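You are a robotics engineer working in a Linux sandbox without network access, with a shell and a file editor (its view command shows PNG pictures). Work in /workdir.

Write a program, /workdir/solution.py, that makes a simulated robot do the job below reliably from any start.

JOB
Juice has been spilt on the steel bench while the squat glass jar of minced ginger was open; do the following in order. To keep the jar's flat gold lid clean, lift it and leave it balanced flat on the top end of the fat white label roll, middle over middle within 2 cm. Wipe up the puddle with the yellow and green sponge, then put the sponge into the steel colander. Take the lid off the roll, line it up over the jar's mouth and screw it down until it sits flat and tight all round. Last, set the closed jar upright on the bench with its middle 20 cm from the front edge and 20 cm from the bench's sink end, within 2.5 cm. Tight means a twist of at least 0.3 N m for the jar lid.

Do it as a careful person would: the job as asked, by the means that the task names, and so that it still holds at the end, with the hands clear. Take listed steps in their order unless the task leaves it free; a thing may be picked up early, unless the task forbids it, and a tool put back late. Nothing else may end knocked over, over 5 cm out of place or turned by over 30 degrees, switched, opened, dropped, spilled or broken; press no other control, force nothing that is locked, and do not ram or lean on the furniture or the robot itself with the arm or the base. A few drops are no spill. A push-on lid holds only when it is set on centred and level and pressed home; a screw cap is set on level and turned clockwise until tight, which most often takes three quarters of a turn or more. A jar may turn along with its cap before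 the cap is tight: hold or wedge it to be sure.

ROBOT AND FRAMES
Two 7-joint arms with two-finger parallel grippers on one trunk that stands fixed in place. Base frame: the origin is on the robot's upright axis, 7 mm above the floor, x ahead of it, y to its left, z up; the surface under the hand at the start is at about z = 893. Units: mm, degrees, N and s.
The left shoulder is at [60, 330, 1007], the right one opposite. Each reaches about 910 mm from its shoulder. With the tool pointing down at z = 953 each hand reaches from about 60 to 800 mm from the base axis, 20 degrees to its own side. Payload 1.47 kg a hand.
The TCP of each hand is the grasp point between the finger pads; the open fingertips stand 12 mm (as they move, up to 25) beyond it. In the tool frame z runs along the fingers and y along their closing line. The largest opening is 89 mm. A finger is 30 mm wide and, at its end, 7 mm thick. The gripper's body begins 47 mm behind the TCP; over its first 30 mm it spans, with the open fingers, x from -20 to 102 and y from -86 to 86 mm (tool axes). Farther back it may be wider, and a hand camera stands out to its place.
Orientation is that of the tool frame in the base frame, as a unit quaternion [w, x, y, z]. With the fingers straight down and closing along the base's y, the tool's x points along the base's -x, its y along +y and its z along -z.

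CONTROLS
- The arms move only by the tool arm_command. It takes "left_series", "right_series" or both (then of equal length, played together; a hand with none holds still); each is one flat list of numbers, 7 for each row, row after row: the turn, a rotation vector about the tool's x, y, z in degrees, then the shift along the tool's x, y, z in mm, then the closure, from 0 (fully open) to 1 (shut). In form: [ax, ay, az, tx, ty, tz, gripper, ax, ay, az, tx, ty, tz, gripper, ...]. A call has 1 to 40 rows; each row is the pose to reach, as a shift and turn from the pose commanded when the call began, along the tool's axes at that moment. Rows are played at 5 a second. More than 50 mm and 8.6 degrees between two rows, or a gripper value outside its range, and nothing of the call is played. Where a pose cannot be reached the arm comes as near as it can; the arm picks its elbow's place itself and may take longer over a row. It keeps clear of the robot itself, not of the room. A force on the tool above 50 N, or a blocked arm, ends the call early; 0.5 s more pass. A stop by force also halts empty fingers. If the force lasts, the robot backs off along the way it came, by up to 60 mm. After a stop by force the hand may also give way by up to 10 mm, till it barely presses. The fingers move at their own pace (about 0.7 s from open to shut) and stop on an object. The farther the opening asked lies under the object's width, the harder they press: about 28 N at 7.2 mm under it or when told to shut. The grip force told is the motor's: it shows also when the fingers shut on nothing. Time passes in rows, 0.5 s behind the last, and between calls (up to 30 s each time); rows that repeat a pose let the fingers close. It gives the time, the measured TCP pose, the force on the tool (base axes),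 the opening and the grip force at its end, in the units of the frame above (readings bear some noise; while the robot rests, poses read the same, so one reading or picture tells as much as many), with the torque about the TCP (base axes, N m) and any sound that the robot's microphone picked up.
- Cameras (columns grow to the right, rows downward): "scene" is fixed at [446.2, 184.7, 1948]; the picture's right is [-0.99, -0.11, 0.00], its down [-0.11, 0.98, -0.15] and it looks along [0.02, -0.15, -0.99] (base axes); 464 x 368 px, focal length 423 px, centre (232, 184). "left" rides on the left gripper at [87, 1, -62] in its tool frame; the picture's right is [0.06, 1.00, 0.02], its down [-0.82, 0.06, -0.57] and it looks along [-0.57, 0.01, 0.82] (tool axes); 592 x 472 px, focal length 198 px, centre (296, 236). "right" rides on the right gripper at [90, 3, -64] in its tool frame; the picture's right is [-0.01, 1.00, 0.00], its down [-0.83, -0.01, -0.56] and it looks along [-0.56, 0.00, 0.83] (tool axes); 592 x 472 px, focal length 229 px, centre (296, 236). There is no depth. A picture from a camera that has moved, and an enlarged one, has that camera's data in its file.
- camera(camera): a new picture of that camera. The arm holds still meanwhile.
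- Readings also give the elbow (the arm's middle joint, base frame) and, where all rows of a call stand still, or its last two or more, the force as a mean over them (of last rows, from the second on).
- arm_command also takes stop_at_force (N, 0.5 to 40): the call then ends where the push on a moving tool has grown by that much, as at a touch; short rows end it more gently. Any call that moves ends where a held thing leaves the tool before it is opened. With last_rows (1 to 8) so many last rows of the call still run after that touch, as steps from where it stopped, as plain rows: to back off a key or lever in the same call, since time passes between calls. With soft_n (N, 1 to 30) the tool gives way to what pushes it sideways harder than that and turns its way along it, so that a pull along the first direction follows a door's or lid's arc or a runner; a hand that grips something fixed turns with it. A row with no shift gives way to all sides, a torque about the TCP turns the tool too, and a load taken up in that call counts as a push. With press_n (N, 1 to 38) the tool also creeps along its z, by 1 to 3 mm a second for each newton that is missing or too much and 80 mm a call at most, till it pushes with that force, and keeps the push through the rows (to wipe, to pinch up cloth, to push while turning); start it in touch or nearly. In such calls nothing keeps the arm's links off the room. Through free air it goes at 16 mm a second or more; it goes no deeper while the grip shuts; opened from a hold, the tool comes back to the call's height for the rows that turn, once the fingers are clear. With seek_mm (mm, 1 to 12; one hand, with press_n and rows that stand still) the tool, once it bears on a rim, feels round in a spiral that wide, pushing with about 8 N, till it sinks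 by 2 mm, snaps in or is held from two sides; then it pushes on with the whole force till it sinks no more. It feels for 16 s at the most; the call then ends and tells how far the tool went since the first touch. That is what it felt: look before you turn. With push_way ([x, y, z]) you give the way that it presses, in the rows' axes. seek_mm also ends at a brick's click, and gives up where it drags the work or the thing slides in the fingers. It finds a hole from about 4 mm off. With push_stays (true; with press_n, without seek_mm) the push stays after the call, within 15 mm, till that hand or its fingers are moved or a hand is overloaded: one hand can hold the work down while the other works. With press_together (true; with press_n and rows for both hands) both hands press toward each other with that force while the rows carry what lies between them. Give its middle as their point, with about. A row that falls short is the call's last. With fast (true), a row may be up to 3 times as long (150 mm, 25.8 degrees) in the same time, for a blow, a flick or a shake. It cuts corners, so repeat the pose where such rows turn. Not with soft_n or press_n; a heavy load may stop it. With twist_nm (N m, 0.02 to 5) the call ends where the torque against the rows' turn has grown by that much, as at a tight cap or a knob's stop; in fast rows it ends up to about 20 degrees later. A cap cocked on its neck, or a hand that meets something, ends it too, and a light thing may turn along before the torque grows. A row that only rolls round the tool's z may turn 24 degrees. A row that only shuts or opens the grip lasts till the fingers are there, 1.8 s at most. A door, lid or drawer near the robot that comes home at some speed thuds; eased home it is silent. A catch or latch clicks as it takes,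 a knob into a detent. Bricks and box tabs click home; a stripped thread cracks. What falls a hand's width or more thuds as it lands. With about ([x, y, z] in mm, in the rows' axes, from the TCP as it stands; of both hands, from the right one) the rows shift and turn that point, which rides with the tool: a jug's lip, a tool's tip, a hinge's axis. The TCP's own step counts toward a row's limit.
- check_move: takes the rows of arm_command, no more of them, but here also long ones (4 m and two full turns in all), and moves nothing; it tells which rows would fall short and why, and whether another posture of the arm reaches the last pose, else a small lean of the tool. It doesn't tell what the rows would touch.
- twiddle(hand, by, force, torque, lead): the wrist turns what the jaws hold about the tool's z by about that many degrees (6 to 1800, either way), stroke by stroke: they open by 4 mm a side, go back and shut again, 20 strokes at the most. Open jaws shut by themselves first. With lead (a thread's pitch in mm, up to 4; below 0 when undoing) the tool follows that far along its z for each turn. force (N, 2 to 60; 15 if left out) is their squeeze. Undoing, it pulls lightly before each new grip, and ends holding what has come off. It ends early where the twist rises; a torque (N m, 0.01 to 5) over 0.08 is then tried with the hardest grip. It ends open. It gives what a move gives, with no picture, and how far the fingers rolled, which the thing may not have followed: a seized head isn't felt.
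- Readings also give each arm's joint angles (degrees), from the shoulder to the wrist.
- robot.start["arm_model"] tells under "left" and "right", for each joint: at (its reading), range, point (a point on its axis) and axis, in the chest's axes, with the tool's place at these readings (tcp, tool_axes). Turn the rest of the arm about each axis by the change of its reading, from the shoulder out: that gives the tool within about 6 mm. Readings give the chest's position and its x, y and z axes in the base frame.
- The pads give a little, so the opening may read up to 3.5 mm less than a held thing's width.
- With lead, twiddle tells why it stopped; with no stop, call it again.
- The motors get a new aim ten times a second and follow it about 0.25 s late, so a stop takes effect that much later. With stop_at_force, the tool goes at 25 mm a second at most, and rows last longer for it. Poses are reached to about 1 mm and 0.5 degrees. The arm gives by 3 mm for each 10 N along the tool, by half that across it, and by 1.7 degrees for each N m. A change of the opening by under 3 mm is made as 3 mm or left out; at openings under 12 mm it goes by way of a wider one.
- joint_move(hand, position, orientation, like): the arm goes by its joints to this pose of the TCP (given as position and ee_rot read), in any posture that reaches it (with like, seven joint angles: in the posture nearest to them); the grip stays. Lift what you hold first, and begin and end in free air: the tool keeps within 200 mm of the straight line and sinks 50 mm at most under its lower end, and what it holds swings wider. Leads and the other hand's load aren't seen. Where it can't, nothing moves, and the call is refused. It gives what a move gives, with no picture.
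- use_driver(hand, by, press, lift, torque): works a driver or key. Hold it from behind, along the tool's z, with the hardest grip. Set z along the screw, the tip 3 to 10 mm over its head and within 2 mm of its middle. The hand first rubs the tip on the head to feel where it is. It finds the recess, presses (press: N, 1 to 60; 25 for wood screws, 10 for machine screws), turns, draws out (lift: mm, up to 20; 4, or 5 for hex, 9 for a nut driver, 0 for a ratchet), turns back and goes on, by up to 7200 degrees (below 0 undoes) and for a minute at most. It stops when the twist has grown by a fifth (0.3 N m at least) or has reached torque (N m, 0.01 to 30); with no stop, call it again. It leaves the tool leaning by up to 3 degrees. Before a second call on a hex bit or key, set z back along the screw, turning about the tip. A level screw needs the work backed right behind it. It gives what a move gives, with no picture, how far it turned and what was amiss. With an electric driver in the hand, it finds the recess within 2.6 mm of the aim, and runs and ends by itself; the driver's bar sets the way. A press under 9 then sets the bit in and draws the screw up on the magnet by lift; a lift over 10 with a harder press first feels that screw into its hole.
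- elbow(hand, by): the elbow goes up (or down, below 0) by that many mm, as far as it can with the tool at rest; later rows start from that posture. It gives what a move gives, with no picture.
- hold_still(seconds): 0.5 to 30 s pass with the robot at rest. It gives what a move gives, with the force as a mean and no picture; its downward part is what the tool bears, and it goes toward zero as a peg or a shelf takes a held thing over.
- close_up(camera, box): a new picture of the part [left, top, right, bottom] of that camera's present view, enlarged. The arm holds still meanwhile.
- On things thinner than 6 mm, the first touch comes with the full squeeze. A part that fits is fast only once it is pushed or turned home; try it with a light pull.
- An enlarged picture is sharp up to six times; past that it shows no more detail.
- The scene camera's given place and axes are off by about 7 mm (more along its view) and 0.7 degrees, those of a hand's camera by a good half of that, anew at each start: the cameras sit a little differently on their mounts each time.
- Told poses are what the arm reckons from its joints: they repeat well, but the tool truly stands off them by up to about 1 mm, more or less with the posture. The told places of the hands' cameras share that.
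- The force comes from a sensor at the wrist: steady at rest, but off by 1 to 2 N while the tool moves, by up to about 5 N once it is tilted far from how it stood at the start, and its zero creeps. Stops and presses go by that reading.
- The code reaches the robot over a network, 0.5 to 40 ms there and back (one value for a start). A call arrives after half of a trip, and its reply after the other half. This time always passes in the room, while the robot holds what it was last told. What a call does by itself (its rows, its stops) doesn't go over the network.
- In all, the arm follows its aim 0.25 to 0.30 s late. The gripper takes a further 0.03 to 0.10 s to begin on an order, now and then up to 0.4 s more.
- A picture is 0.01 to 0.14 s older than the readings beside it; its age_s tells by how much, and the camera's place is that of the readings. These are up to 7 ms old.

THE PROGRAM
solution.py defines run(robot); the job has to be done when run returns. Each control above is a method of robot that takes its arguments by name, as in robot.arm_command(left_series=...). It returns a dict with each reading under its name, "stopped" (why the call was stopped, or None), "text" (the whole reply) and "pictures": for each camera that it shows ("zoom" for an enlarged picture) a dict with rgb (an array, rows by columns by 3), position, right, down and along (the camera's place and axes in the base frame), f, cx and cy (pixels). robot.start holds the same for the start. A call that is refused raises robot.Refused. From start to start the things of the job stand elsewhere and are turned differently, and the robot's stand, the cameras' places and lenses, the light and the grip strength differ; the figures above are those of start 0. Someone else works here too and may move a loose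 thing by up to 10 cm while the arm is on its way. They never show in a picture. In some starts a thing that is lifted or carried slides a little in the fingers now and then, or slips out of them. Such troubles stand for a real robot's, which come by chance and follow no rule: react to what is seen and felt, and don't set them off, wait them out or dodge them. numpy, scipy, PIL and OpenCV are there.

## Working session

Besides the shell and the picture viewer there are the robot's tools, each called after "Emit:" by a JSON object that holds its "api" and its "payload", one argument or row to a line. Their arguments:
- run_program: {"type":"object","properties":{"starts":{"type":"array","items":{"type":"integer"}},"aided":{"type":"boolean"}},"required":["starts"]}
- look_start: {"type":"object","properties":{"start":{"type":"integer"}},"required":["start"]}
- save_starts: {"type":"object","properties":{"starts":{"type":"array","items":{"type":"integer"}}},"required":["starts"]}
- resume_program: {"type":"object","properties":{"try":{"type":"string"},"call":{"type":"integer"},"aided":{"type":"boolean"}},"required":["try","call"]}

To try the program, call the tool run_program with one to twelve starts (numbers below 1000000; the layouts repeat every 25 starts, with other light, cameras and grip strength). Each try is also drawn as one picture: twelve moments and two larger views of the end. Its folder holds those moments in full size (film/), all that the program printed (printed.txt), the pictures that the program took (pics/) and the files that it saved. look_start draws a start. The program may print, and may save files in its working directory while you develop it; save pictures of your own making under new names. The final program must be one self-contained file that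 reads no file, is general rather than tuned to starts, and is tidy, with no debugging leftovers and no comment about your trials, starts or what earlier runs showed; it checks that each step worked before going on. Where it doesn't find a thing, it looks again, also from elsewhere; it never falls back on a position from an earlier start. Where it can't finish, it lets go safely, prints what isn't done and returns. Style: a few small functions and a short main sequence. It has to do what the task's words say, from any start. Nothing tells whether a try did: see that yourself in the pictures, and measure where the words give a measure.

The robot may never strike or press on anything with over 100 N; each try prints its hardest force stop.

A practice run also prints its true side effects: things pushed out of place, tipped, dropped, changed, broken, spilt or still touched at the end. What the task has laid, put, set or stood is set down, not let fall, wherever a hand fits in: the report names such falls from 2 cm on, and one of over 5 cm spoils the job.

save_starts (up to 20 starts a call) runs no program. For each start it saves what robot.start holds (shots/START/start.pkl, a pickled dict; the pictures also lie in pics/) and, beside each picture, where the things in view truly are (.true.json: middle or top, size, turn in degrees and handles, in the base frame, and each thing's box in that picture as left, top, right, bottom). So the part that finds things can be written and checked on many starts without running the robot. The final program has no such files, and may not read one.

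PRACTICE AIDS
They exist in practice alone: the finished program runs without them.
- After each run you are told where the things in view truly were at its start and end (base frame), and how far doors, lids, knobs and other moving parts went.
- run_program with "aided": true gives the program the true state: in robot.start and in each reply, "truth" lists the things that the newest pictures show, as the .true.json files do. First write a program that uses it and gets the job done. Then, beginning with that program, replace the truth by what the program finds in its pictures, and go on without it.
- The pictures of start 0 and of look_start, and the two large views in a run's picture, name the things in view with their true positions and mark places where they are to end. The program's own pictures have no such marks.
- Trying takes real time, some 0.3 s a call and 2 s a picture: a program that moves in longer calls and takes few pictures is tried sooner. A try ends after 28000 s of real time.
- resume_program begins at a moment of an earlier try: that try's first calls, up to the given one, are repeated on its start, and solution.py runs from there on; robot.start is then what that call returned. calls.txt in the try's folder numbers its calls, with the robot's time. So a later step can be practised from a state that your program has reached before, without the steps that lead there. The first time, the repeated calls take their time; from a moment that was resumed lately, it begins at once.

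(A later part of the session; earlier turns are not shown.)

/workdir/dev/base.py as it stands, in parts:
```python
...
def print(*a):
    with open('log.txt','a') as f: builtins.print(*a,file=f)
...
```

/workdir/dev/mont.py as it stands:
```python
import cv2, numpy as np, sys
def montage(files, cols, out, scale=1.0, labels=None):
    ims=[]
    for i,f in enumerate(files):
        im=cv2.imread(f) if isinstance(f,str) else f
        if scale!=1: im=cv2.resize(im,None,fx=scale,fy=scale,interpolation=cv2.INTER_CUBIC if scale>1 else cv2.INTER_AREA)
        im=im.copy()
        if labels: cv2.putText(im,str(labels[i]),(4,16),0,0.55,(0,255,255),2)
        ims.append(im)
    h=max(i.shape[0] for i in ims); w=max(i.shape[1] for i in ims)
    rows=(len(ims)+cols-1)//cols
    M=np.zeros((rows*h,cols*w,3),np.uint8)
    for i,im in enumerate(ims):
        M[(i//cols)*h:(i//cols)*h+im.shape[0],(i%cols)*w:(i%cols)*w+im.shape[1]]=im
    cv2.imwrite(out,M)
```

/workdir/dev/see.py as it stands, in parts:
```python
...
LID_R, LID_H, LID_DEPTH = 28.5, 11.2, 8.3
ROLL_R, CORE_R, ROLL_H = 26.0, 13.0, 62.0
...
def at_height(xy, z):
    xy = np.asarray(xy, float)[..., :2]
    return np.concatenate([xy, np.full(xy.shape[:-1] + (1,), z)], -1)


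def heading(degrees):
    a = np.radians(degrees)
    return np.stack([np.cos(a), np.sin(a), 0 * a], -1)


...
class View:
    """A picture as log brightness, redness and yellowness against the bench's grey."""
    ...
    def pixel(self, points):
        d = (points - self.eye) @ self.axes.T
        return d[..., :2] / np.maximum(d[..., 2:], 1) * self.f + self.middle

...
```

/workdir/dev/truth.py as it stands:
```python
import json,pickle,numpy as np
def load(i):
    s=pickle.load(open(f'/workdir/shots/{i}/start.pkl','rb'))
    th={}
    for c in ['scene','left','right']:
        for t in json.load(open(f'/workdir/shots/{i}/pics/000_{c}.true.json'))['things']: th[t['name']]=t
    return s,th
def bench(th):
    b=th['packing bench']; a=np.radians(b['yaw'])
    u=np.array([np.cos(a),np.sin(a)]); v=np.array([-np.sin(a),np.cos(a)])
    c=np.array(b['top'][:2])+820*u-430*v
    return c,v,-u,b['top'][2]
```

View /workdir/start0/pics/000_scene.png

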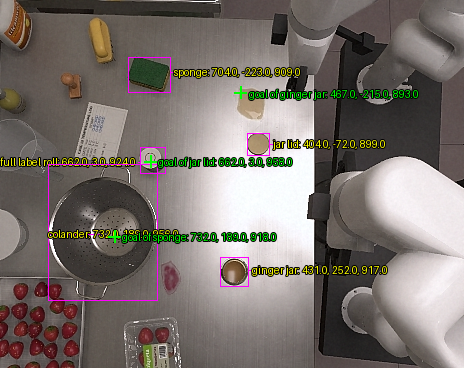

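View /workdir/start0/pics/000_right.png

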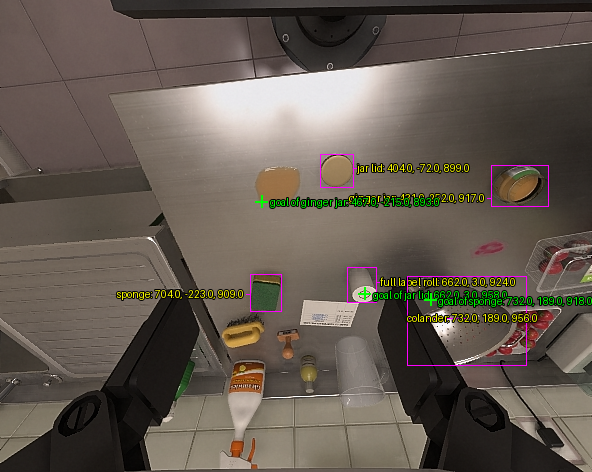

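```bash
cd /workdir && for i in 3 4 5 6; do echo "--- e$i"; cat dev/e$i.py; done; cat dev/e11.py dev/e12.py; ls runs/*/pics | head -150; cat shots/0/pics/000_right.true.json | head -c 3000
```

```text
--- e3
def run(robot):
    th = truth(robot.start)
    L, R = Hand(robot, 'left'), Hand(robot, 'right')
    lid = np.array(th['jar lid']['centre']); zb = th['packing bench']['top'][2]
    jar = np.array(th['ginger jar']['centre']); roll = np.array(th['full label roll']['centre'])
    R.go([330, -300, 1200], ori(0), tag='park')
    L.go([roll[0], roll[1], zb+130], ori(0))
    for yaw in (90, 0):
        L.go(R=ori(yaw)); L.up(-70); L.go(g=1, tag='centre'); L.go(g=0); L.up(70)
    L.go([lid[0], lid[1], zb+130], ori(0))
    for yaw in (90, 0):
        L.go([lid[0], lid[1], zb+50], ori(yaw), g=0.15)
        L.go([lid[0], lid[1], zb+23.5], stop_at_force=5)
        L.go(g=1, tag='grip')
        if yaw: L.go(g=0.15); L.up(25)
    L.up(100)
    for off in (0, 1, 2, 3, 5, 7):
        L.go([roll[0], roll[1]+off, zb+100])
        L.up(-35, step=1, stop_at_force=2, tag=f'roll {off}')
        z = L.p[2]
        show(robot, 'left', 'jar lid', 'full label roll')
        L.go(g=0.15); L.up(20)
        th = show(robot, 'left', 'jar lid', 'full label roll')
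        robot.close_up(camera='left', box=[220, 170, 370, 290])
        c = th['jar lid']['centre']
        if c[2] < zb+40: break
        L.go([roll[0], roll[1], c[2]+19]); L.go(g=1, tag='grip'); L.up(25, step=5, tag='lift')
        show(robot, 'left', 'jar lid', 'full label roll')
--- e4
def run(robot):
    L, R = Hand(robot, 'left'), Hand(robot, 'right')
    zb = 899; jar = np.array([387., 291, 923])
    L.go([jar[0], jar[1], zb+110], ori(10))
    L.spin(320)
    L.go([jar[0], jar[1], zb+80]); show(robot, 'left', 'jar lid', 'ginger jar')
    R.go([jar[0]-70, jar[1]-160, zb+175], ori(50, 35), tag='watch')
    R.go([jar[0]-70, jar[1]-160, zb+65], ori(50, 35), tag='watch')
    def zoom():
        c = R.pic(); d = np.array([c['right'], c['down'], c['along']]) @ (jar+[0,0,10]-c['position'])
        u, v = d[:2]/d[2]*c['f']+[c['cx'], c['cy']]
        robot.close_up(camera='right', box=[int(u-50), int(v-40), int(u+50), int(v+40)])
    zoom()
    L.up(-25, step=1, stop_at_force=3, tag='jar')
    show(robot, 'left', 'jar lid', 'ginger jar')
    zoom()
    for k in range(11):
        r = L.spin(-30, per=10, press_n=8, twist_nm=0.5, tag='spin')
        show(robot, 'left', 'jar lid', 'ginger jar')
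    zoom()
--- e5
def run(robot):
    L, R = Hand(robot, 'left'), Hand(robot, 'right')
    zb = 899; jar = np.array([389., 291, 923])
    def zoom():
        c = R.pic(); d = np.array([c['right'], c['down'], c['along']]) @ (jar+[0,0,10]-c['position'])
        u, v = d[:2]/d[2]*c['f']+[c['cx'], c['cy']]
        robot.close_up(camera='right', box=[int(u-50), int(v-40), int(u+50), int(v+40)])
    L.go(g=0.2)
    L.spin(320, per=22)
    L.go(g=1, tag='grip')
    for k in range(10):
        r = L.spin(-30, per=5, press_n=[15,15,15,20,20,20,25,25,30,30][k], twist_nm=0.6, tag='spin')
        show(robot, 'left', 'jar lid', 'ginger jar')
    zoom()
--- e6
def run(robot):
    L, R = Hand(robot, 'left'), Hand(robot, 'right')
    zb = 899; W = np.array([346., 60, zb])
    L.up(15, step=8, tag='lift'); L.sync()
    R.up(120); R.go([330, -200, zb+200], ori(0))
    L.go([W[0], W[1], L.p[2]], ori(10), step=25)
    L.up(-20, step=2, stop_at_force=3, tag='down'); L.go(g=0.1); L.up(60)
    th = show(robot, 'left', 'jar lid', 'ginger jar')
    W[:2] = th['ginger jar']['centre'][:2]
    L.go([W[0], W[1]+130, zb+200], ori(90), g=0)
    R.go([346, -150, zb+330], ori(-20, 0))
    R.spin(-250, per=22)
    R.go([346, -120, zb+330], ori(90, 55), tag='look')
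    R.pic()
    L.go(R=ori(180)); R.pic()
    L.go(R=ori(90))
    R.go([346, -150, zb+200], ori(90, 20), tag='look')
    H = ori(-90, 70) @ FLIP
    tcp = W + [0, 0, 21] - 10*H[:, 2]
    L.go(tcp + [0, 70, 100], H, tag='hold0')
    L.go(tcp + [0, 60, 15], H, stop_at_force=5, tag='hold1')
    L.go(tcp, H, stop_at_force=5, tag='hold2')
    L.go(g=1, tag='hold')
    zoom(robot, 'scene', W+[0, 50, 80], 110)
    T = ori(110, 20)
    top = W + [0, 0, 42] - 21.5*T[:, 2]
    R.go(top - 40*T[:, 2] + [0, -20, 0], T, g=0.15, tag='top0')
    R.go(top, T, stop_at_force=5, tag='top1')
    R.go(g=1, tag='grip')
    zoom(robot, 'scene', W+[0, 0, 80], 90)
    L.pic(); R.pic()
    for a in (-20, 20, 30, 40, 50, 60, 70):
        Q = Rot.from_euler('z', -a, degrees=True).as_matrix()
        p = W + Q @ (top - W)
        print(a, robot.check_move(right_series=[float(x) for x in [*Rot.from_matrix(R.R.T @ Q @ T).as_rotvec(degrees=True), *(R.R.T @ (p-R.p)), 1]])['text'])
def run(robot):
    L, R = Hand(robot, 'left'), Hand(robot, 'right')
    zb = 899; jar = np.array([387, 290., 947.])
    held = np.array([0, 0, 23.5])
    def lidgo(c, Rm, **kw): return L.go(np.array(c) - Rm @ held, Rm, **kw)
    def lidz(): return (L.mp + L.mR @ held) - jar
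    flat = ori(30)
    lidgo(jar + [0, 0, 50], flat)
    for off in [(0, 0), (2, 0), (0, -2), (-3, 0), (0, 3), (4.5, 0), (0, -6)]:
        aim = jar + [off[0], off[1], 0]
        lidgo(aim + [0, 0, 6], flat)
        lidgo(aim + [0, 0, -10], flat, step=1, stop_at_force=4)
        print('off', off, 'z', lidz().round(1), L.force)
        th = show(robot, 'left', 'jar lid', 'ginger jar')
        L.up(20, step=5)
        th = show(robot, 'left', 'jar lid', 'ginger jar'); print(L.force)
        jar[:2] = th['ginger jar']['centre'][:2]; jar[1] -= 1
    L.up(100)
    sp = np.array([584., -128, zb]); yaw = np.degrees(np.arctan2(-68, 59))
    R.go(sp + [0, 0, 120], ori(yaw)); R.pic()
    R.go(sp + [0, 0, 34], stop_at_force=5)
    for g in (0.4, 0.5, 0.6):
        R.go(g=g, tag=f'grip{g}'); show(robot, 'right', 'sponge')
    R.up(40, tag='lift'); show(robot, 'right', 'sponge')
    R.go([470, -60, zb+74], ori(0)); th = show(robot, 'right', 'sponge'); print(th.keys())
def run(robot):
    L, R = Hand(robot, 'left'), Hand(robot, 'right'); R.g = 0.6
    zb = 899
    def look():
        R.up(40); R.go([250, -130, zb+150], ori(0)); show(robot, 'right', 'sponge')
    R.go([383, -150, zb+60], ori(0))
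    R.up(-30, step=2, stop_at_force=3, tag='touch'); show(robot, 'right', 'sponge')
    R.up(-3, tag='press')
    R.go([383, -75, R.p[2]], step=12, tag='wipe'); z = R.p[2]
    look()
    R.go([383, -150, zb+60]); R.go([383, -150, z], step=5, tag='down')
    R.go([383, 20, z], step=12, tag='wipe')
    look()
    R.go([383, 20, zb+60]); R.go([383, 20, z], step=5, tag='down')
    R.go([383, -150, z], step=12, tag='wipe')
    look()
    R.go([383, -150, zb+60]); R.go([383, -150, z], step=5, tag='down')
    R.go([383, 20, z], step=12, tag='wipe'); R.go([383, -150, z], step=12, tag='wipe')
    look()
runs/003_start0/pics:
000_left.json
000_left.png
000_right.json
000_right.png
000_scene.json
000_scene.png
003_right.json
003_right.png
005_right.json
005_right.png
031_right.json
031_right.png
034_right.json
034_right.png
036_right.json
036_right.png
037_scene.json
037_scene.png
038_left.json
038_left.png

runs/004_start0/pics:
000_left.json
000_left.png
000_right.json
000_right.png
000_scene.json
000_scene.png
003_left.json
003_left.png
006_left.json
006_left.png
008_left.json
008_left.png
017_left.json
017_left.png
021_left.json
021_left.png
031_left.json
031_left.png
035_right.json
035_right.png
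037_left.json
037_left.png
039_left.json
039_left.png
041_left.json
041_left.png
043_left.json
043_left.png
046_left.json
046_left.png
048_left.json
048_left.png
050_left.json
050_left.png
052_left.json
052_left.png
054_left.json
054_left.png
057_left.json
057_left.png
058_right.json
058_right.png

runs/005_start19/pics:
000_left.json
000_left.png
000_right.json
000_right.png
000_scene.json
000_scene.png
031_left.json
031_left.png
034_left.json
034_left.png
035_zoom.json
035_zoom.png
040_left.json
040_left.png
044_left.json
044_left.png
047_left.json
047_left.png
048_zoom.json
048_zoom.png
053_left.json
053_left.png
056_left.json
056_left.png
060_left.json
060_left.png
061_zoom.json
061_zoom.png
065_left.json
065_left.png
070_left.json
070_left.png
073_left.json
073_left.png
074_zoom.json
074_zoom.png

runs/006_start19/pics:
034_left.json
034_left.png
038_right.json
038_right.png
039_zoom.json
039_zoom.png
041_left.json
041_left.png
042_right.json
042_right.png
043_zoom.json
043_zoom.png
046_left.json
046_left.png
048_left.json
048_left.png
050_left.json
050_left.png
052_left.json
052_left.png
054_left.json
054_left.png
057_left.json
057_left.png
059_left.json
059_left.png
061_left.json
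061_left.png
063_left.json
063_left.png
065_left.json
065_left.png
068_left.json
068_left.png
069_right.json
069_right.png
070_zoom.json
070_zoom.png

runs/007_start19/pics:
070_zoom.json
070_zoom.png
077_left.json
077_left.png
079_left.json
{"time_s": 0.0, "things": [{"name": "jar lid", "centre": [404.0, -72.0, 899.0], "size": [57.0, 57.0, 11.0], "yaw": -68.0, "tilt": 0, "foot_top_z": [893.0, 904.0], "box": [320, 154, 353, 187]}, {"name": "full label roll", "centre": [662.0, 3.0, 924.0], "size": [52.0, 52.0, 62.0], "yaw": 149.0, "tilt": 0, "foot_top_z": [893.0, 955.0], "box": [347, 267, 376, 302]}, {"name": "sponge", "centre": [704.0, -223.0, 909.0], "corners": [[753.0, -202.0, 896.0], [665.0, -186.0, 896.0], [654.0, -244.0, 896.0], [742.0, -261.0, 922.0]], "top_z": 925.0, "box": [250, 274, 281, 311]}, {"name": "colander", "centre": [732.0, 189.0, 956.0], "size": [300.0, 236.0, 125.0], "yaw": -94.0, "tilt": 0, "foot_top_z": [893.0, 1018.0], "handles": [[721.0, 42.0, 1014.0], [742.0, 335.0, 1014.0]], "box": [407, 276, 526, 365]}, {"name": "ginger jar", "centre": [431.0, 252.0, 917.0], "size": [67.0, 67.0, 48.0], "yaw": -156.0, "tilt": 0, "foot_top_z": [893.0, 941.0], "box": [491, 165, 548, 206]}, {"name": "packing bench", "top": [649.0, 421.0, 893.0], "size": [1600.0, 820.0], "yaw": -86.0}]}
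```

```bash
cd /workdir && cat dev/e10.py; ls runs/01[0-4]*/pics | grep -v json | tr '\n' ' '; python3 -c "
import sys; sys.path.insert(0,'dev')
from mont import *
montage(['runs/005_start19/pics/031_left.png','runs/005_start19/pics/035_zoom.png','runs/005_start19/pics/048_zoom.png','runs/006_start19/pics/034_left.png','runs/006_start19/pics/039_zoom.png','runs/006_start19/pics/070_zoom.png'],3,'view/a.png')
"
```

```text
def run(robot):
    L, R = Hand(robot, 'left'), Hand(robot, 'right')
    zb = 899; roll = np.array([472.5, 44.7, 961.])
    held = np.array([0, 0, 23.5])
    def lidgo(c, Rm, **kw): return L.go(np.array(c) - Rm @ held, Rm, **kw)
    def lidz(): return (L.mp + L.mR @ held)[2] - 961
    for off in [(0, 0), (2, 0), (-2, 0), (0, 2), (0, -2), (2, 2), (-2, -2), (0, 3.5)]:
        aim = roll + [off[0], off[1], 0]
        e = np.array([1., 0, 0]); flat = ori(0)
        lean = Rot.from_rotvec(np.cross([0, 0, 1], e)*np.radians(9)).as_matrix() @ flat
        lidgo(aim + 4*e + [0, 0, 12], lean)
        lidgo(aim + 4*e + [0, 0, -3], lean, step=1.5, stop_at_force=1.5)
        z1 = lidz()
        lidgo(aim - 2.5*e + [0, 0, 0.7], lean, step=1.5)
        lidgo(aim - 2.5*e + [0, 0, -3.3], flat, step=0.7, stop_at_force=3)
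        z2 = lidz(); s2 = L.last['stopped'] is not None
        lidgo(aim - 0*e + [0, 0, -11], flat, step=1, stop_at_force=2)
        print('off', off, 'z', z1.round(1), z2.round(1), s2, lidz().round(1), L.force)
        L.go(g=0.15); 
        th = show(robot, 'left', 'jar lid', 'full label roll')
        if th['jar lid']['tilt'] > 3: break
        roll[:2] = th['full label roll']['centre'][:2]
        lidgo(roll + [0, 0, -8.3], flat); L.go(g=1); L.up(25, step=5)
        th = show(robot, 'left', 'jar lid', 'full label roll')
        roll[:2] = th['full label roll']['centre'][:2]
runs/010_start19/pics: 090_right.png 094_right.png 095_zoom.png 097_right.png 098_zoom.png  runs/011_start19/pics: 091_right.png 103_right.png 110_scene.png 111_zoom.png 113_left.png 120_left.png 127_left.png 134_left.png 140_left.png 142_left.png 145_left.png 147_left.png 149_left.png 151_left.png 153_left.png 155_left.png 157_left.png 159_left.png 161_left.png 163_left.png 165_left.png 168_left.png 170_left.png 172_left.png 174_left.png 176_left.png  runs/012_start19/pics: 038_left.png 042_left.png 051_left.png 056_left.png 065_left.png 069_left.png 078_left.png 083_left.png 092_left.png 096_left.png 104_left.png  runs/013_start19/pics: 034_left.png 036_left.png 039_left.png 042_left.png 045_left.png 047_left.png 051_left.png 053_left.png 057_left.png 059_left.png 063_left.png 066_left.png 069_left.png 071_left.png 075_right.png 079_right.png 081_right.png 083_right.png 085_right.png 088_right.png  runs/014_start19/pics: 089_right.png 092_right.png 098_right.png 105_right.png 112_right.png 120_right.png 
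```

View /workdir/view/a.png

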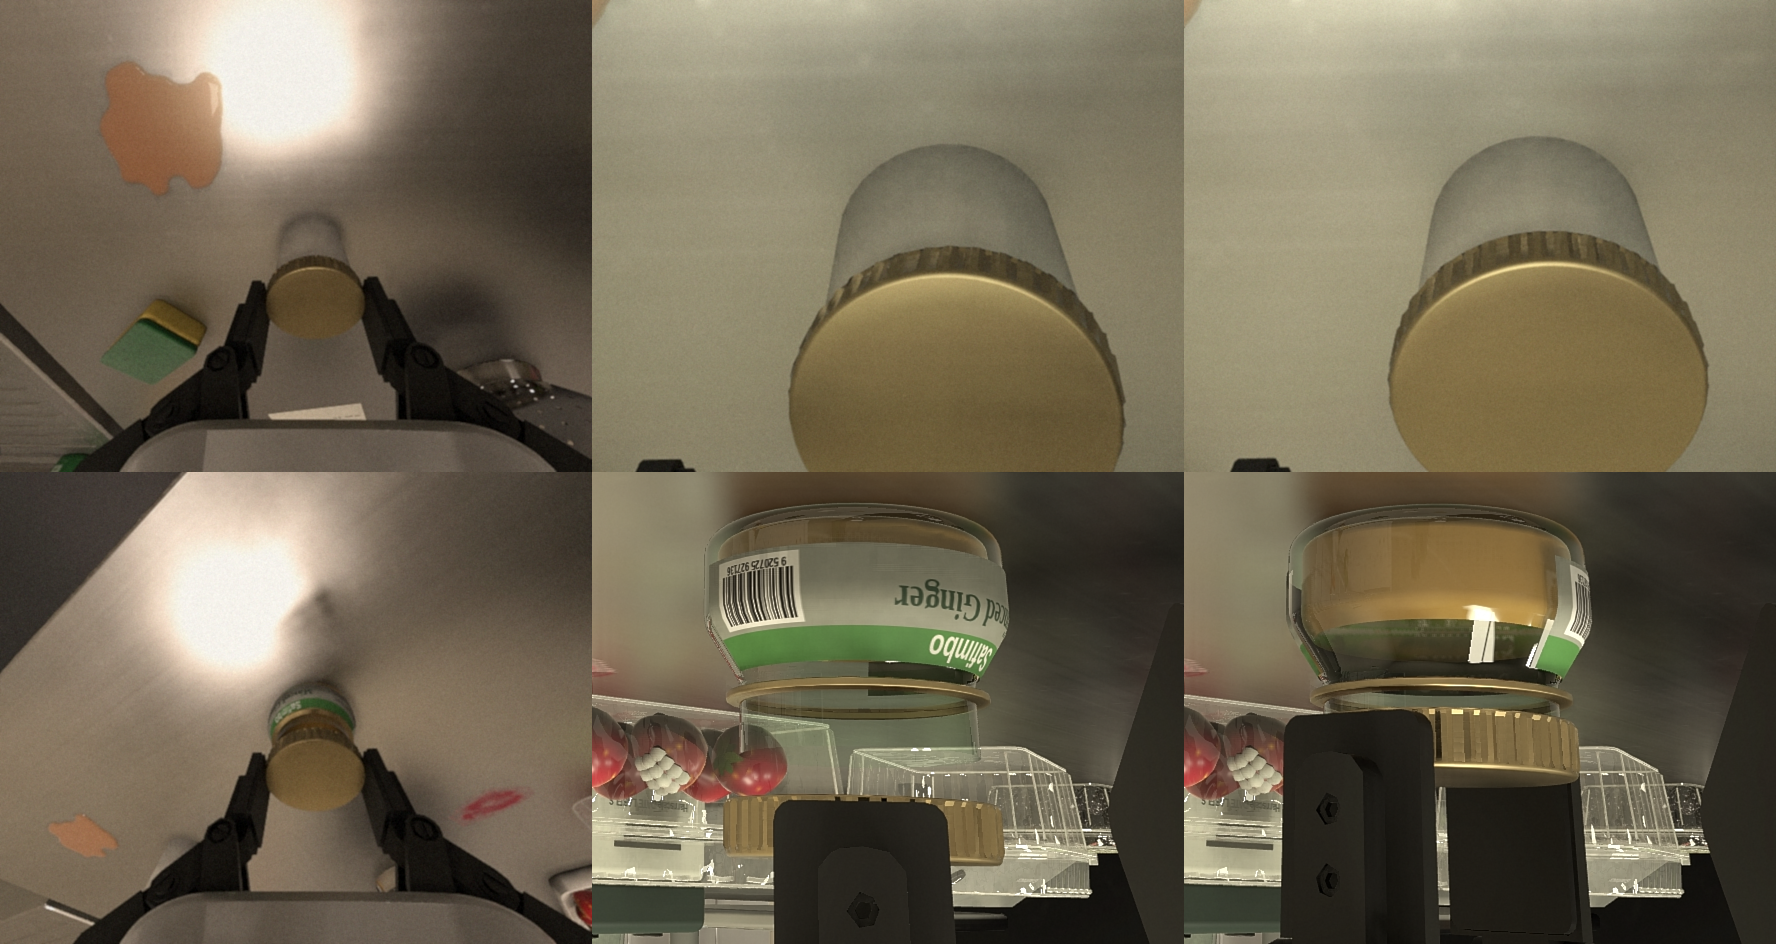

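```bash
cd /workdir && python3 -c "
import sys; sys.path.insert(0,'dev')
from truth import *
from mont import *
for i in range(25):
    s,th=load(i); c,v,u,z=bench(th)
    o=f'{i:2d} '
    for n in ['jar lid','full label roll','sponge','colander','ginger jar']:
        p=np.array(th[n]['centre'][:2]); o+=f'| {n.split()[-1][:4]} {p[0]:3.0f},{p[1]:4.0f} b({(p-c)@v:3.0f},{(p-c)@u:3.0f}) L{np.linalg.norm(p-[60,330]):3.0f} R{np.linalg.norm(p-[60,-330]):3.0f} '
    print(o)
montage([f'shots/{i}/pics/000_scene.png' for i in range(25)],5,'view/a.png',0.85,list(range(25)))
print(s['arm_model']['right']['range'], s['arm_model']['left']['range'])
for i in range(0,40,4):
    s,th=load(i); print(s['left_position'],s['left_ee_rot'],s['right_position'],s['right_ee_rot'], s['left_joint angles'], s['right_joint angles'])
"
```

```text
 0 | lid 404, -72 b(151,345) L529 R430 | roll 662,   3 b(414,402) L685 R688 | spon 704,-223 b(440,174) L849 R653 | cola 732, 189 b(497,583) L687 R849 | jar 431, 252 b(201,667) L379 R690 
 1 | lid 332, -26 b(134,336) L448 R408 | roll 625,  -8 b(427,349) L658 R650 | spon 489,-315 b(285, 44) L775 R429 | cola 691, 224 b(497,580) L640 R840 | jar 233, 158 b( 38,522) L244 R518 
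 2 | lid 327,  75 b(151,337) L369 R485 | roll 620, -16 b(435,221) L658 R642 | spon 431, 102 b(257,355) L435 R569 | cola 637, 319 b(481,554) L577 R868 | jar 318, 214 b(154,477) L283 R602 
 3 | lid 313,  32 b(139,338) L391 R442 | roll 490, 214 b(299,535) L445 R693 | spon 496,-170 b(339,153) L663 R464 | cola 680, 244 b(486,581) L626 R845 | jar 405, 335 b(204,648) L345 R749 
 4 | lid 372, -28 b(141,345) L475 R434 | roll 533,-187 b(299,183) L701 R494 | spon 406,-282 b(170, 90) L703 R349 | cola 709, 216 b(482,583) L659 R848 | jar 524,  11 b(293,381) L563 R576 
 5 | lid 292,  62 b(145,352) L354 R456 | roll 596,  51 b(449,341) L604 R658 | spon 260,-171 b(113,119) L539 R256 | cola 630, 290 b(483,580) L571 R842 | jar 228, 369 b( 81,659) L172 R719 
 6 | lid 370, -31 b(134,335) L476 R431 | roll 503, 175 b(271,539) L469 R672 | spon 461,-230 b(222,135) L689 R413 | cola 719, 219 b(488,579) L668 R858 | jar 266,  61 b( 32,429) L339 R442 
 7 | lid 339,  20 b(141,327) L417 R448 | roll 522,  76 b(329,363) L527 R615 | spon 283,-200 b( 62,114) L575 R258 | cola 668, 326 b(500,596) L608 R894 | jar 453, 391 b(293,684) L398 R821 
 8 | lid 341,  66 b(137,352) L386 R486 | roll 696,   1 b(490,275) L716 R717 | spon 493,-214 b(280, 67) L695 R448 | cola 693, 310 b(498,583) L633 R900 | jar 528, -33 b(321,246) L592 R554 
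 9 | lid 304,  44 b(133,352) L376 R447 | roll 538, -40 b(370,277) L604 R559 | spon 287,-263 b(127, 45) L635 R237 | cola 577, 215 b(400,533) L530 R751 | jar 217,  92 b( 45,397) L285 R450 
10 | lid 348,  55 b(146,352) L398 R481 | roll 629, 112 b(429,399) L609 R721 | spon 673,-245 b(461, 40) L840 R619 | cola 670, 302 b(477,587) L611 R878 | jar 237, 150 b( 39,450) L252 R512 
11 | lid 325,  75 b(144,332) L368 R484 | roll 483,  -4 b(296,242) L539 R534 | spon 653, -41 b(463,193) L699 R660 | cola 647, 354 b(485,588) L587 R901 | jar 511, 138 b(334,382) L490 R650 
12 | lid 358,  15 b(141,346) L434 R456 | roll 453, 112 b(235,445) L449 R591 | spon 466,-279 b(254, 54) L732 R409 | cola 708, 239 b(487,576) L654 R862 | jar 474, 359 b(251,692) L415 R804 
13 | lid 338,  10 b(131,330) L424 R439 | roll 432,  59 b(227,374) L460 R538 | spon 646,-243 b(425, 61) L820 R592 | cola 685, 278 b(491,579) L627 R872 | jar 424, 318 b(233,633) L364 R743 
14 | lid 331, -26 b(146,334) L447 R407 | roll 531, -28 b(345,353) L592 R560 | spon 502,-148 b(329,230) L651 R478 | cola 692, 186 b(483,582) L648 R816 | jar 234,   1 b( 47,350) L372 R374 
15 | lid 345, -13 b(149,341) L446 R426 | roll 674,-132 b(474,210) L768 R645 | spon 290,-240 b( 86,116) L615 R247 | cola 682, 262 b(495,604) L626 R859 | jar 463, 158 b(273,507) L438 R633 
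16 | lid 354,  22 b(154,338) L426 R459 | roll 773, -77 b(565,210) L821 R757 | spon 521,   6 b(319,310) L563 R570 | cola 672, 307 b(491,600) L612 R883 | jar 349, 198 b(161,514) L318 R602 
17 | lid 387, -36 b(143,329) L491 R440 | roll 720,  15 b(475,386) L731 R745 | spon 609,-169 b(367,200) L742 R572 | cola 732, 221 b(483,592) L681 R869 | jar 435, 173 b(187,539) L407 R627 
18 | lid 332,  30 b(147,344) L405 R451 | roll 627, -25 b(444,299) L669 R644 | spon 337,-243 b(162, 71) L636 R290 | cola 583, 176 b(393,499) L545 R728 | jar 328, 124 b(140,438) L338 R527 
19 | lid 346,  40 b(134,329) L407 R468 | roll 472,  44 b(260,338) L502 R556 | spon 584,-128 b(378,170) L696 R562 | cola 709, 276 b(488,578) L651 R888 | jar 387, 291 b(166,582) L329 R702 
20 | lid 330, -43 b(132,330) L460 R394 | roll 499,  99 b(313,457) L496 R614 | spon 708,-180 b(497,161) L825 R665 | cola 669, 237 b(494,579) L616 R832 | jar 371, 106 b(186,475) L383 R536 
21 | lid 325,  59 b(152,347) L379 R471 | roll 467,-112 b(297,179) L601 R462 | spon 252,-143 b( 83,144) L510 R268 | cola 653, 297 b(476,591) L594 R863 | jar 356, 311 b(179,600) L297 R706 
22 | lid 329, -13 b(151,349) L436 R416 | roll 504, 184 b(319,552) L467 R679 | spon 583,-314 b(416, 57) L830 R523 | cola 676, 203 b(491,577) L629 R815 | jar 265, 261 b( 78,621) L216 R626 
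23 | lid 354,  -6 b(147,346) L446 R438 | roll 473,-212 b(287,153) L681 R430 | spon 265,-243 b( 83,101) L609 R223 | cola 728, 189 b(499,579) L683 R846 | jar 338, 127 b(117,476) L344 R535 
24 | lid 361,  53 b(133,347) L409 R487 | roll 441,  38 b(213,329) L480 R530 | spon 758,-139 b(523,141) L841 R724 | cola 714, 321 b(495,603) L654 R923 | jar 349, 243 b(128,537) L302 R642 
[[-175.0, 175.0], [-116.0, 118.0], [-175.0, 175.0], [-3.0, 181.0], [-175.0, 175.0], [-95.0, 178.0], [-175.0, 175.0]] [[-175.0, 175.0], [-116.0, 118.0], [-175.0, 175.0], [-3.0, 181.0], [-175.0, 175.0], [-95.0, 178.0], [-175.0, 175.0]]
[294.0, 127.3, 1308.8] [0.0, 0.0, 1.0, 0.0] [362.5, -149.2, 1241.7] [0.001, 0.0, 1.0, -0.001] [40.2, -12.4, 0.6, 69.5, 0.1, 123.0, -139.2] [62.4, -16.2, -23.2, 85.4, -6.8, 109.5, -142.2]
[384.7, 71.5, 1218.5] [0.0, 0.0, 1.0, 0.0] [320.2, -225.5, 1218.4] [0.0, 0.0, 1.0, 0.0] [35.1, -4.9, 3.2, 80.2, 0.3, 104.6, -141.8] [69.0, -35.4, -25.2, 101.2, -15.3, 110.8, -137.5]
[366.7, 138.1, 1223.7] [0.0, 0.0, 1.0, 0.0] [284.5, -147.7, 1311.8] [0.0, 0.002, 1.0, 0.002] [67.4, -17.0, -26.3, 89.0, -7.7, 106.2, -140.1] [55.8, -16.1, -10.9, 71.8, -3.5, 123.8, -136.5]
[339.1, 195.0, 1240.6] [-0.001, 0.0, 1.0, 0.0] [384.7, -73.1, 1212.2] [0.0, 0.0, 1.0, 0.0] [77.2, -28.4, -30.4, 91.6, -15.1, 112.7, -136.0] [34.3, -5.6, 3.7, 82.1, 0.4, 103.6, -142.0]
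[263.2, 182.9, 1296.6] [0.0, 0.0, 1.0, 0.0] [376.5, -107.6, 1216.1] [0.0, 0.0, 1.0, 0.0] [52.2, -25.0, -8.6, 82.3, -4.3, 122.5, -137.9] [43.5, -10.7, -6.9, 86.6, -1.3, 104.0, -143.6]
[358.1, 159.7, 1263.9] [0.0, 0.0, 1.0, -0.001] [305.4, -95.8, 1293.2] [0.001, 0.002, 1.0, 0.001] [72.6, -16.5, -30.7, 79.9, -9.1, 114.2, -140.8] [38.5, -9.8, 4.0, 70.5, 0.8, 119.1, -136.9]
[337.1, 200.4, 1242.7] [-0.001, -0.001, 1.0, 0.001] [327.2, -329.9, 1243.4] [0.0, 0.001, 1.0, -0.001] [74.9, -28.4, -29.2, 91.5, -14.6, 113.1, -137.0] [70.1, -41.6, -31.0, 94.8, -23.3, 120.3, -146.3]
[314.6, 234.5, 1215.9] [0.0, 0.0, 1.0, 0.002] [378.3, -101.4, 1217.1] [0.0, -0.002, 1.0, 0.0] [70.7, -37.8, -25.5, 102.5, -16.6, 111.8, -136.2] [41.7, -9.6, -5.1, 85.4, -0.9, 104.3, -143.7]
[262.4, 183.6, 1301.9] [0.0, 0.001, 1.0, 0.0] [319.7, -23.8, 1267.1] [0.001, 0.001, 1.0, 0.0] [53.9, -24.4, -9.5, 80.5, -4.7, 123.5, -137.4] [47.6, -1.3, 2.1, 66.8, 0.0, 114.5, -130.2]
[282.0, 153.4, 1317.0] [-0.002, -0.002, 1.0, 0.0] [369.3, -131.1, 1211.5] [0.001, 0.0, 1.0, 0.001] [46.2, -15.4, -5.1, 70.2, -1.5, 125.4, -139.4] [58.3, -16.0, -19.6, 91.4, -5.4, 103.6, -141.8]
```

View /workdir/view/a.png

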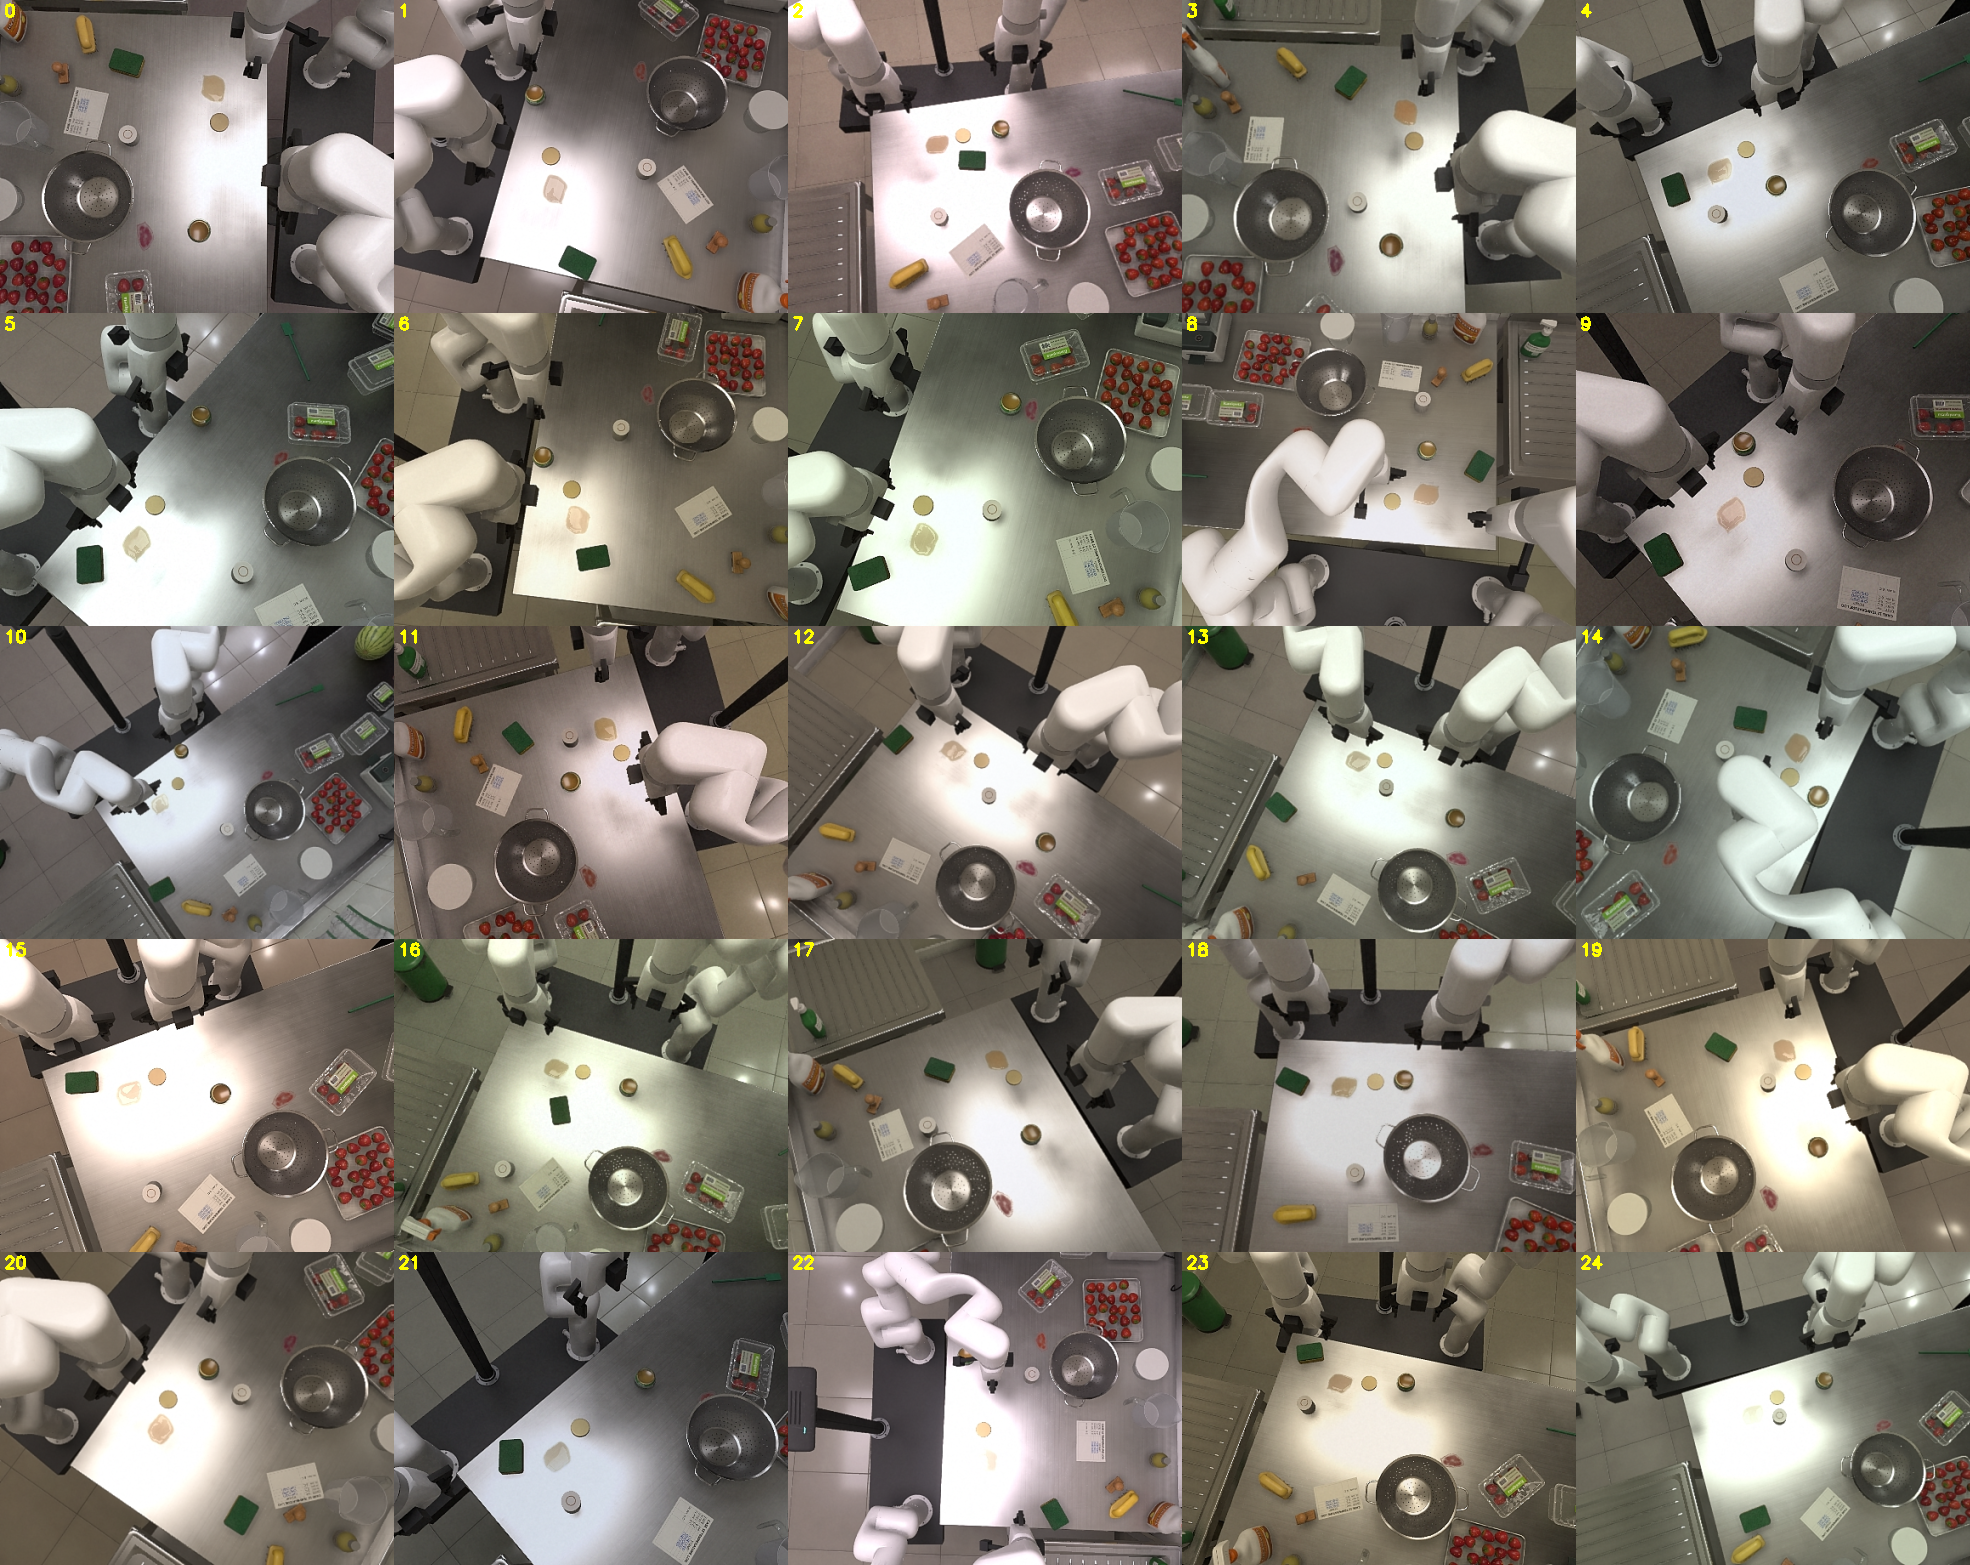

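```bash
cd /workdir && cat > dev/move.py <<'EOF'


# ---------------------------------------------------------------- moving
# A pose is [x, y, z, yaw, lean]: the TCP, the turn about the upright, and the lean about the
# closing line (above 0 the hand's camera goes down), in mm and degrees.

REACH = 637.0
HAND_PARTS = np.array([[0, s * y, z, r] for s in (-1, 1) for y, z, r in ((42, 6, 13), (48, -22, 17), (66, -55, 22))]
                      + [[0, 0, -80, 33], [0, 0, -125, 42], [0, 0, -175, 42], [0, 0, -240, 55],
                         [-40, 0, -100, 20], [55, 0, -100, 22], [93, 0, -81, 25]], float)


class Trouble(Exception):
    """A step didn't go as it should."""


def tool_axes(pose):
    angles = np.asarray(pose, float)[..., 3:] * [1, -1] + [0, 180]
    return Rotation.from_euler("ZY", angles.reshape(-1, 2), degrees=True).as_matrix().reshape(angles.shape[:-1] + (3, 3))


def pose_for(point, in_tool, yaw, lean=0.0):
    """The pose that brings a point given in the tool's frame to a point in the room."""
    pose = np.array([*point, yaw, lean], float)
    pose[:3] -= tool_axes(pose) @ in_tool
    return pose


def raised(pose, by):
    return pose + [0, 0, by, 0, 0]


def steps(poses, pace, turn=8.0):
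    """The way through these poses in short, even steps, without the first pose."""
    legs = []
    for a, b in zip(poses, poses[1:]):
        count = int(max(np.linalg.norm((b - a)[:3]) / pace, np.linalg.norm((b - a)[3:]) / turn)) + 1
        legs.append(np.linspace(a, b, count + 1)[1:])
    return np.concatenate(legs)


class Hand:
    def __init__(self, robot, side):
        self.robot, self.side = robot, side
        self.shoulder = np.array([60.0, 330.0 if side == "left" else -330.0, 1007.0])
        self.closure, self.holds = 0.0, None
        self.camera_shift, self.camera_turn = np.zeros(3), np.zeros(3)
        self.read(robot.start)

    def read(self, reply):
        position, (w, x, y, z) = reply[self.side + "_position"], reply[self.side + "_ee_rot"]
        self.axes = Rotation.from_quat([x, y, z, w]).as_matrix()
        yaw = np.degrees(np.arctan2(-self.axes[0, 1], self.axes[1, 1]))
        lean = np.degrees(np.arctan2(self.axes[:, 2] @ heading(yaw), -self.axes[2, 2]))
        self.pose = np.array([*position, self.unwound(position, yaw), lean])
        self.force, self.torque = np.array(reply[self.side + "_force"]), np.array(reply[self.side + "_torque"])
        self.width = reply[self.side + "_gripper_width"]

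    def bearing(self, point):
        out = np.asarray(point)[..., :2] - self.shoulder[:2]
        return np.degrees(np.arctan2(out[..., 1], out[..., 0]))

    def unwound(self, point, yaw):
        """The yaw counted on from the wrist's stop, where the camera points at the shoulder."""
        return self.bearing(point) + (yaw - self.bearing(point)) % 360

    def stretch(self, poses):
        along = tool_axes(poses)[..., 2]
        wrist = poses[..., :3] - 247 * along - self.shoulder
        return np.hypot((wrist * along).sum(-1), np.linalg.norm(np.cross(wrist, along), axis=-1) - 76)

    def reaches(self, poses):
        return np.all((self.stretch(poses) <= REACH) & (abs(poses[..., 3] - self.bearing(poses) - 180) <= 155))

    def play(self, rows, **options):
        reply = self.robot.arm_command(**{self.side + "_series": [float(v) for row in rows for v in (*row, self.closure)]}, **options)
        self.read(reply)
        if "out of reach" in reply["text"]:
            raise Trouble("a pose is out of reach")
        return bool(reply["stopped"])

    def follow(self, way, **options):
        """Goes through the poses of a way; tells whether something stopped it."""
        for part in np.array_split(way, (len(way) + 39) // 40):
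            turns = Rotation.from_matrix(self.axes.T @ tool_axes(part)).as_rotvec(degrees=True)
            if self.play(np.hstack([turns, (part[:, :3] - self.pose[:3]) @ self.axes]), **options):
                return True
        return False

    def go(self, *poses, pace=40.0, turn=8.0, **options):
        return self.follow(steps([self.pose, *poses], pace, turn), **options)

    def grip(self, opening):
        self.closure = 1 - opening / 89
        self.play([np.zeros(6)])
EOF
cat > dev/c1.py <<'EOF'

import builtins, pickle
def log(*a):
    with open('log.txt','a') as f: builtins.print(*a,file=f)
np.set_printoptions(precision=1, suppress=True, linewidth=200)
def run(robot):
    th = {t['name']: t for t in robot.start['truth']}
    zb = th['packing bench']['top'][2]
    P = {k: at_height(th[n]['centre'], zb) for k, n in dict(lid='jar lid', roll='full label roll', jar='ginger jar', sponge='sponge', colander='colander').items()}
    L, R = Hand(robot, 'left'), Hand(robot, 'right'); D = []
    def go(h, pose):
        try:
            top = max(h.pose[2], pose[2])
            a, b = h.pose.copy(), pose.copy(); a[2] = b[2] = top
            way = steps([h.pose, a, b, pose], 35, 7.5)
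            for _ in range(30):
                way[:, :3] -= np.maximum(h.stretch(way) - REACH, 0)[:, None] * heading(h.bearing(way))
            s = h.follow(way)
        except Trouble as e: s = e
        log(h.side, pose, h.pose - pose, s)
    def shot(h, tag, point=None, r=45):
        c = robot.camera(camera=h.side); t = {t['name']: t for t in c['truth']}; c = c['pictures'][h.side]; z = None
        if point is not None:
            v = View(c); uv = v.pixel(point); half = v.f * r / ((point - v.eye) @ v.axes[2])
            z = robot.close_up(camera=h.side, box=[int(uv[0]-half*1.25), int(uv[1]-half), int(uv[0]+half*1.25), int(uv[1]+half)])['pictures']['zoom']
        D.append(dict(tag=tag, side=h.side, pose=h.pose.copy(), axes=h.axes.copy(), wide=c, zoom=z, truth=t, zb=zb, width=h.width))
    def park(h):
        p = [260, h.shoulder[1]*1.3, zb+300]; go(h, np.array([*p, h.bearing(p) + (60 if h is L else 300), 0]))
    park(L)
    for i, (p, yaw) in enumerate([([330, -130, zb+280], 340), ([400, -160, zb+280], 270), ([400, -180, zb+260], 215)]):
        go(R, np.array([*p, yaw, 0])); shot(R, f'corner{i}')
    h = min((L, R), key=lambda h: np.linalg.norm((h.shoulder - P['roll'])[:2]))
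    p = P['sponge'] + [0, 0, 31]; go(R, pose_for(p, [0, 0, 125], R.bearing(p) + 310, 15)); shot(R, 'sponge', p, 75)
    park(R)
    p = P['colander'] + [0, 0, 124]; go(L, pose_for(p, [-10, 0, 200], L.bearing(p) + 50, 20)); shot(L, 'colander')
    p = P['jar'] + [0, 0, 37]
    for roll, lean in ((60, 0), (120, 20)):
        go(L, pose_for(p, [5, 0, 130], L.bearing(p) + roll, lean)); shot(L, 'jar', p, 55)
    if h is R: park(L)
    p = P['lid'] + [0, 0, LID_H]; az = h.bearing(p)
    go(h, pose_for(p, [0, 0, 160], az+270)); shot(h, 'lid', p)
    h.grip(0); go(h, pose_for(p, [0, 0, 40], az+270))
    h.go(raised(h.pose, -30), pace=2, stop_at_force=3); log('touch', h.pose[2]-zb, h.force); D[-1]['touch'] = h.pose[2]
    h.closure = 0
    for roll in (270, 180, 90):
        go(h, pose_for(p, [0, 0, 70], az+roll)); shot(h, 'lid', p)
    far = np.linalg.norm((h.shoulder - P['roll'])[:2]); lean = 0 if far < 600 else 15 if far < 680 else 28
    x0 = min(6, lean*.4); yaw = az + (40 if h is L else 320)
    g = pose_for(P['lid'] + [0, 0, 1.7 + (15-x0)*np.sin(np.radians(lean))], [x0, 0, 21.5], yaw, lean)
    g[2] += D[-4]['touch'] - 24.4 - LID_H - zb
    go(h, raised(g, 70)); shot(h, 'lid', p); h.grip(74); go(h, raised(g, 15)); log(h.go(g, pace=3, stop_at_force=4)); h.grip(0); log('grip', h.width, h.force)
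    shot(h, 'held', p); go(h, raised(g, 130))
    it = tool_axes(g).T @ (p - g[:3])
    q = P['roll'] + [0, 0, ROLL_H]
    for roll in (40, 60):
        go(h, pose_for(q, [8, 0, 118], h.bearing(q) + (roll if h is L else 360-roll), lean)); shot(h, 'roll', q, 42); shot(h, 'held', h.pose[:3] + h.axes @ it)
    pickle.dump(D, open('data.pkl', 'wb'))
EOF
cat dev/see.py dev/move.py dev/c1.py > solution.py; python3 -c "
import sys; sys.path.insert(0,'dev')
from truth import *
print([(load(i)[1]['jar lid']['tilt'], load(i)[1]['colander']['yaw']-load(i)[1]['packing bench']['yaw']) for i in range(40)])"
```

```text
[(0, -8.0), (0, -19.0), (0, 74.0), (0, 3.0), (0, 12.0), (0, -8.0), (0, -15.0), (0, 19.0), (0, -16.0), (0, 193.0), (0, 8.0), (0, -16.0), (0, -16.0), (0, -5.0), (0, 6.0), (0, -6.0), (0, -18.0), (0, -14.0), (0, 155.0), (0, -4.0), (0, 1.0), (0, 9.0), (0, -15.0), (0, 9.0), (0, -20.0), (0, -8.0), (0, -19.0), (0, 74.0), (0, 3.0), (0, 12.0), (0, -8.0), (0, -15.0), (0, 19.0), (0, -16.0), (0, 193.0), (0, 8.0), (0, -17.0), (0, -16.0), (0, -5.0), (0, 6.0)]
```

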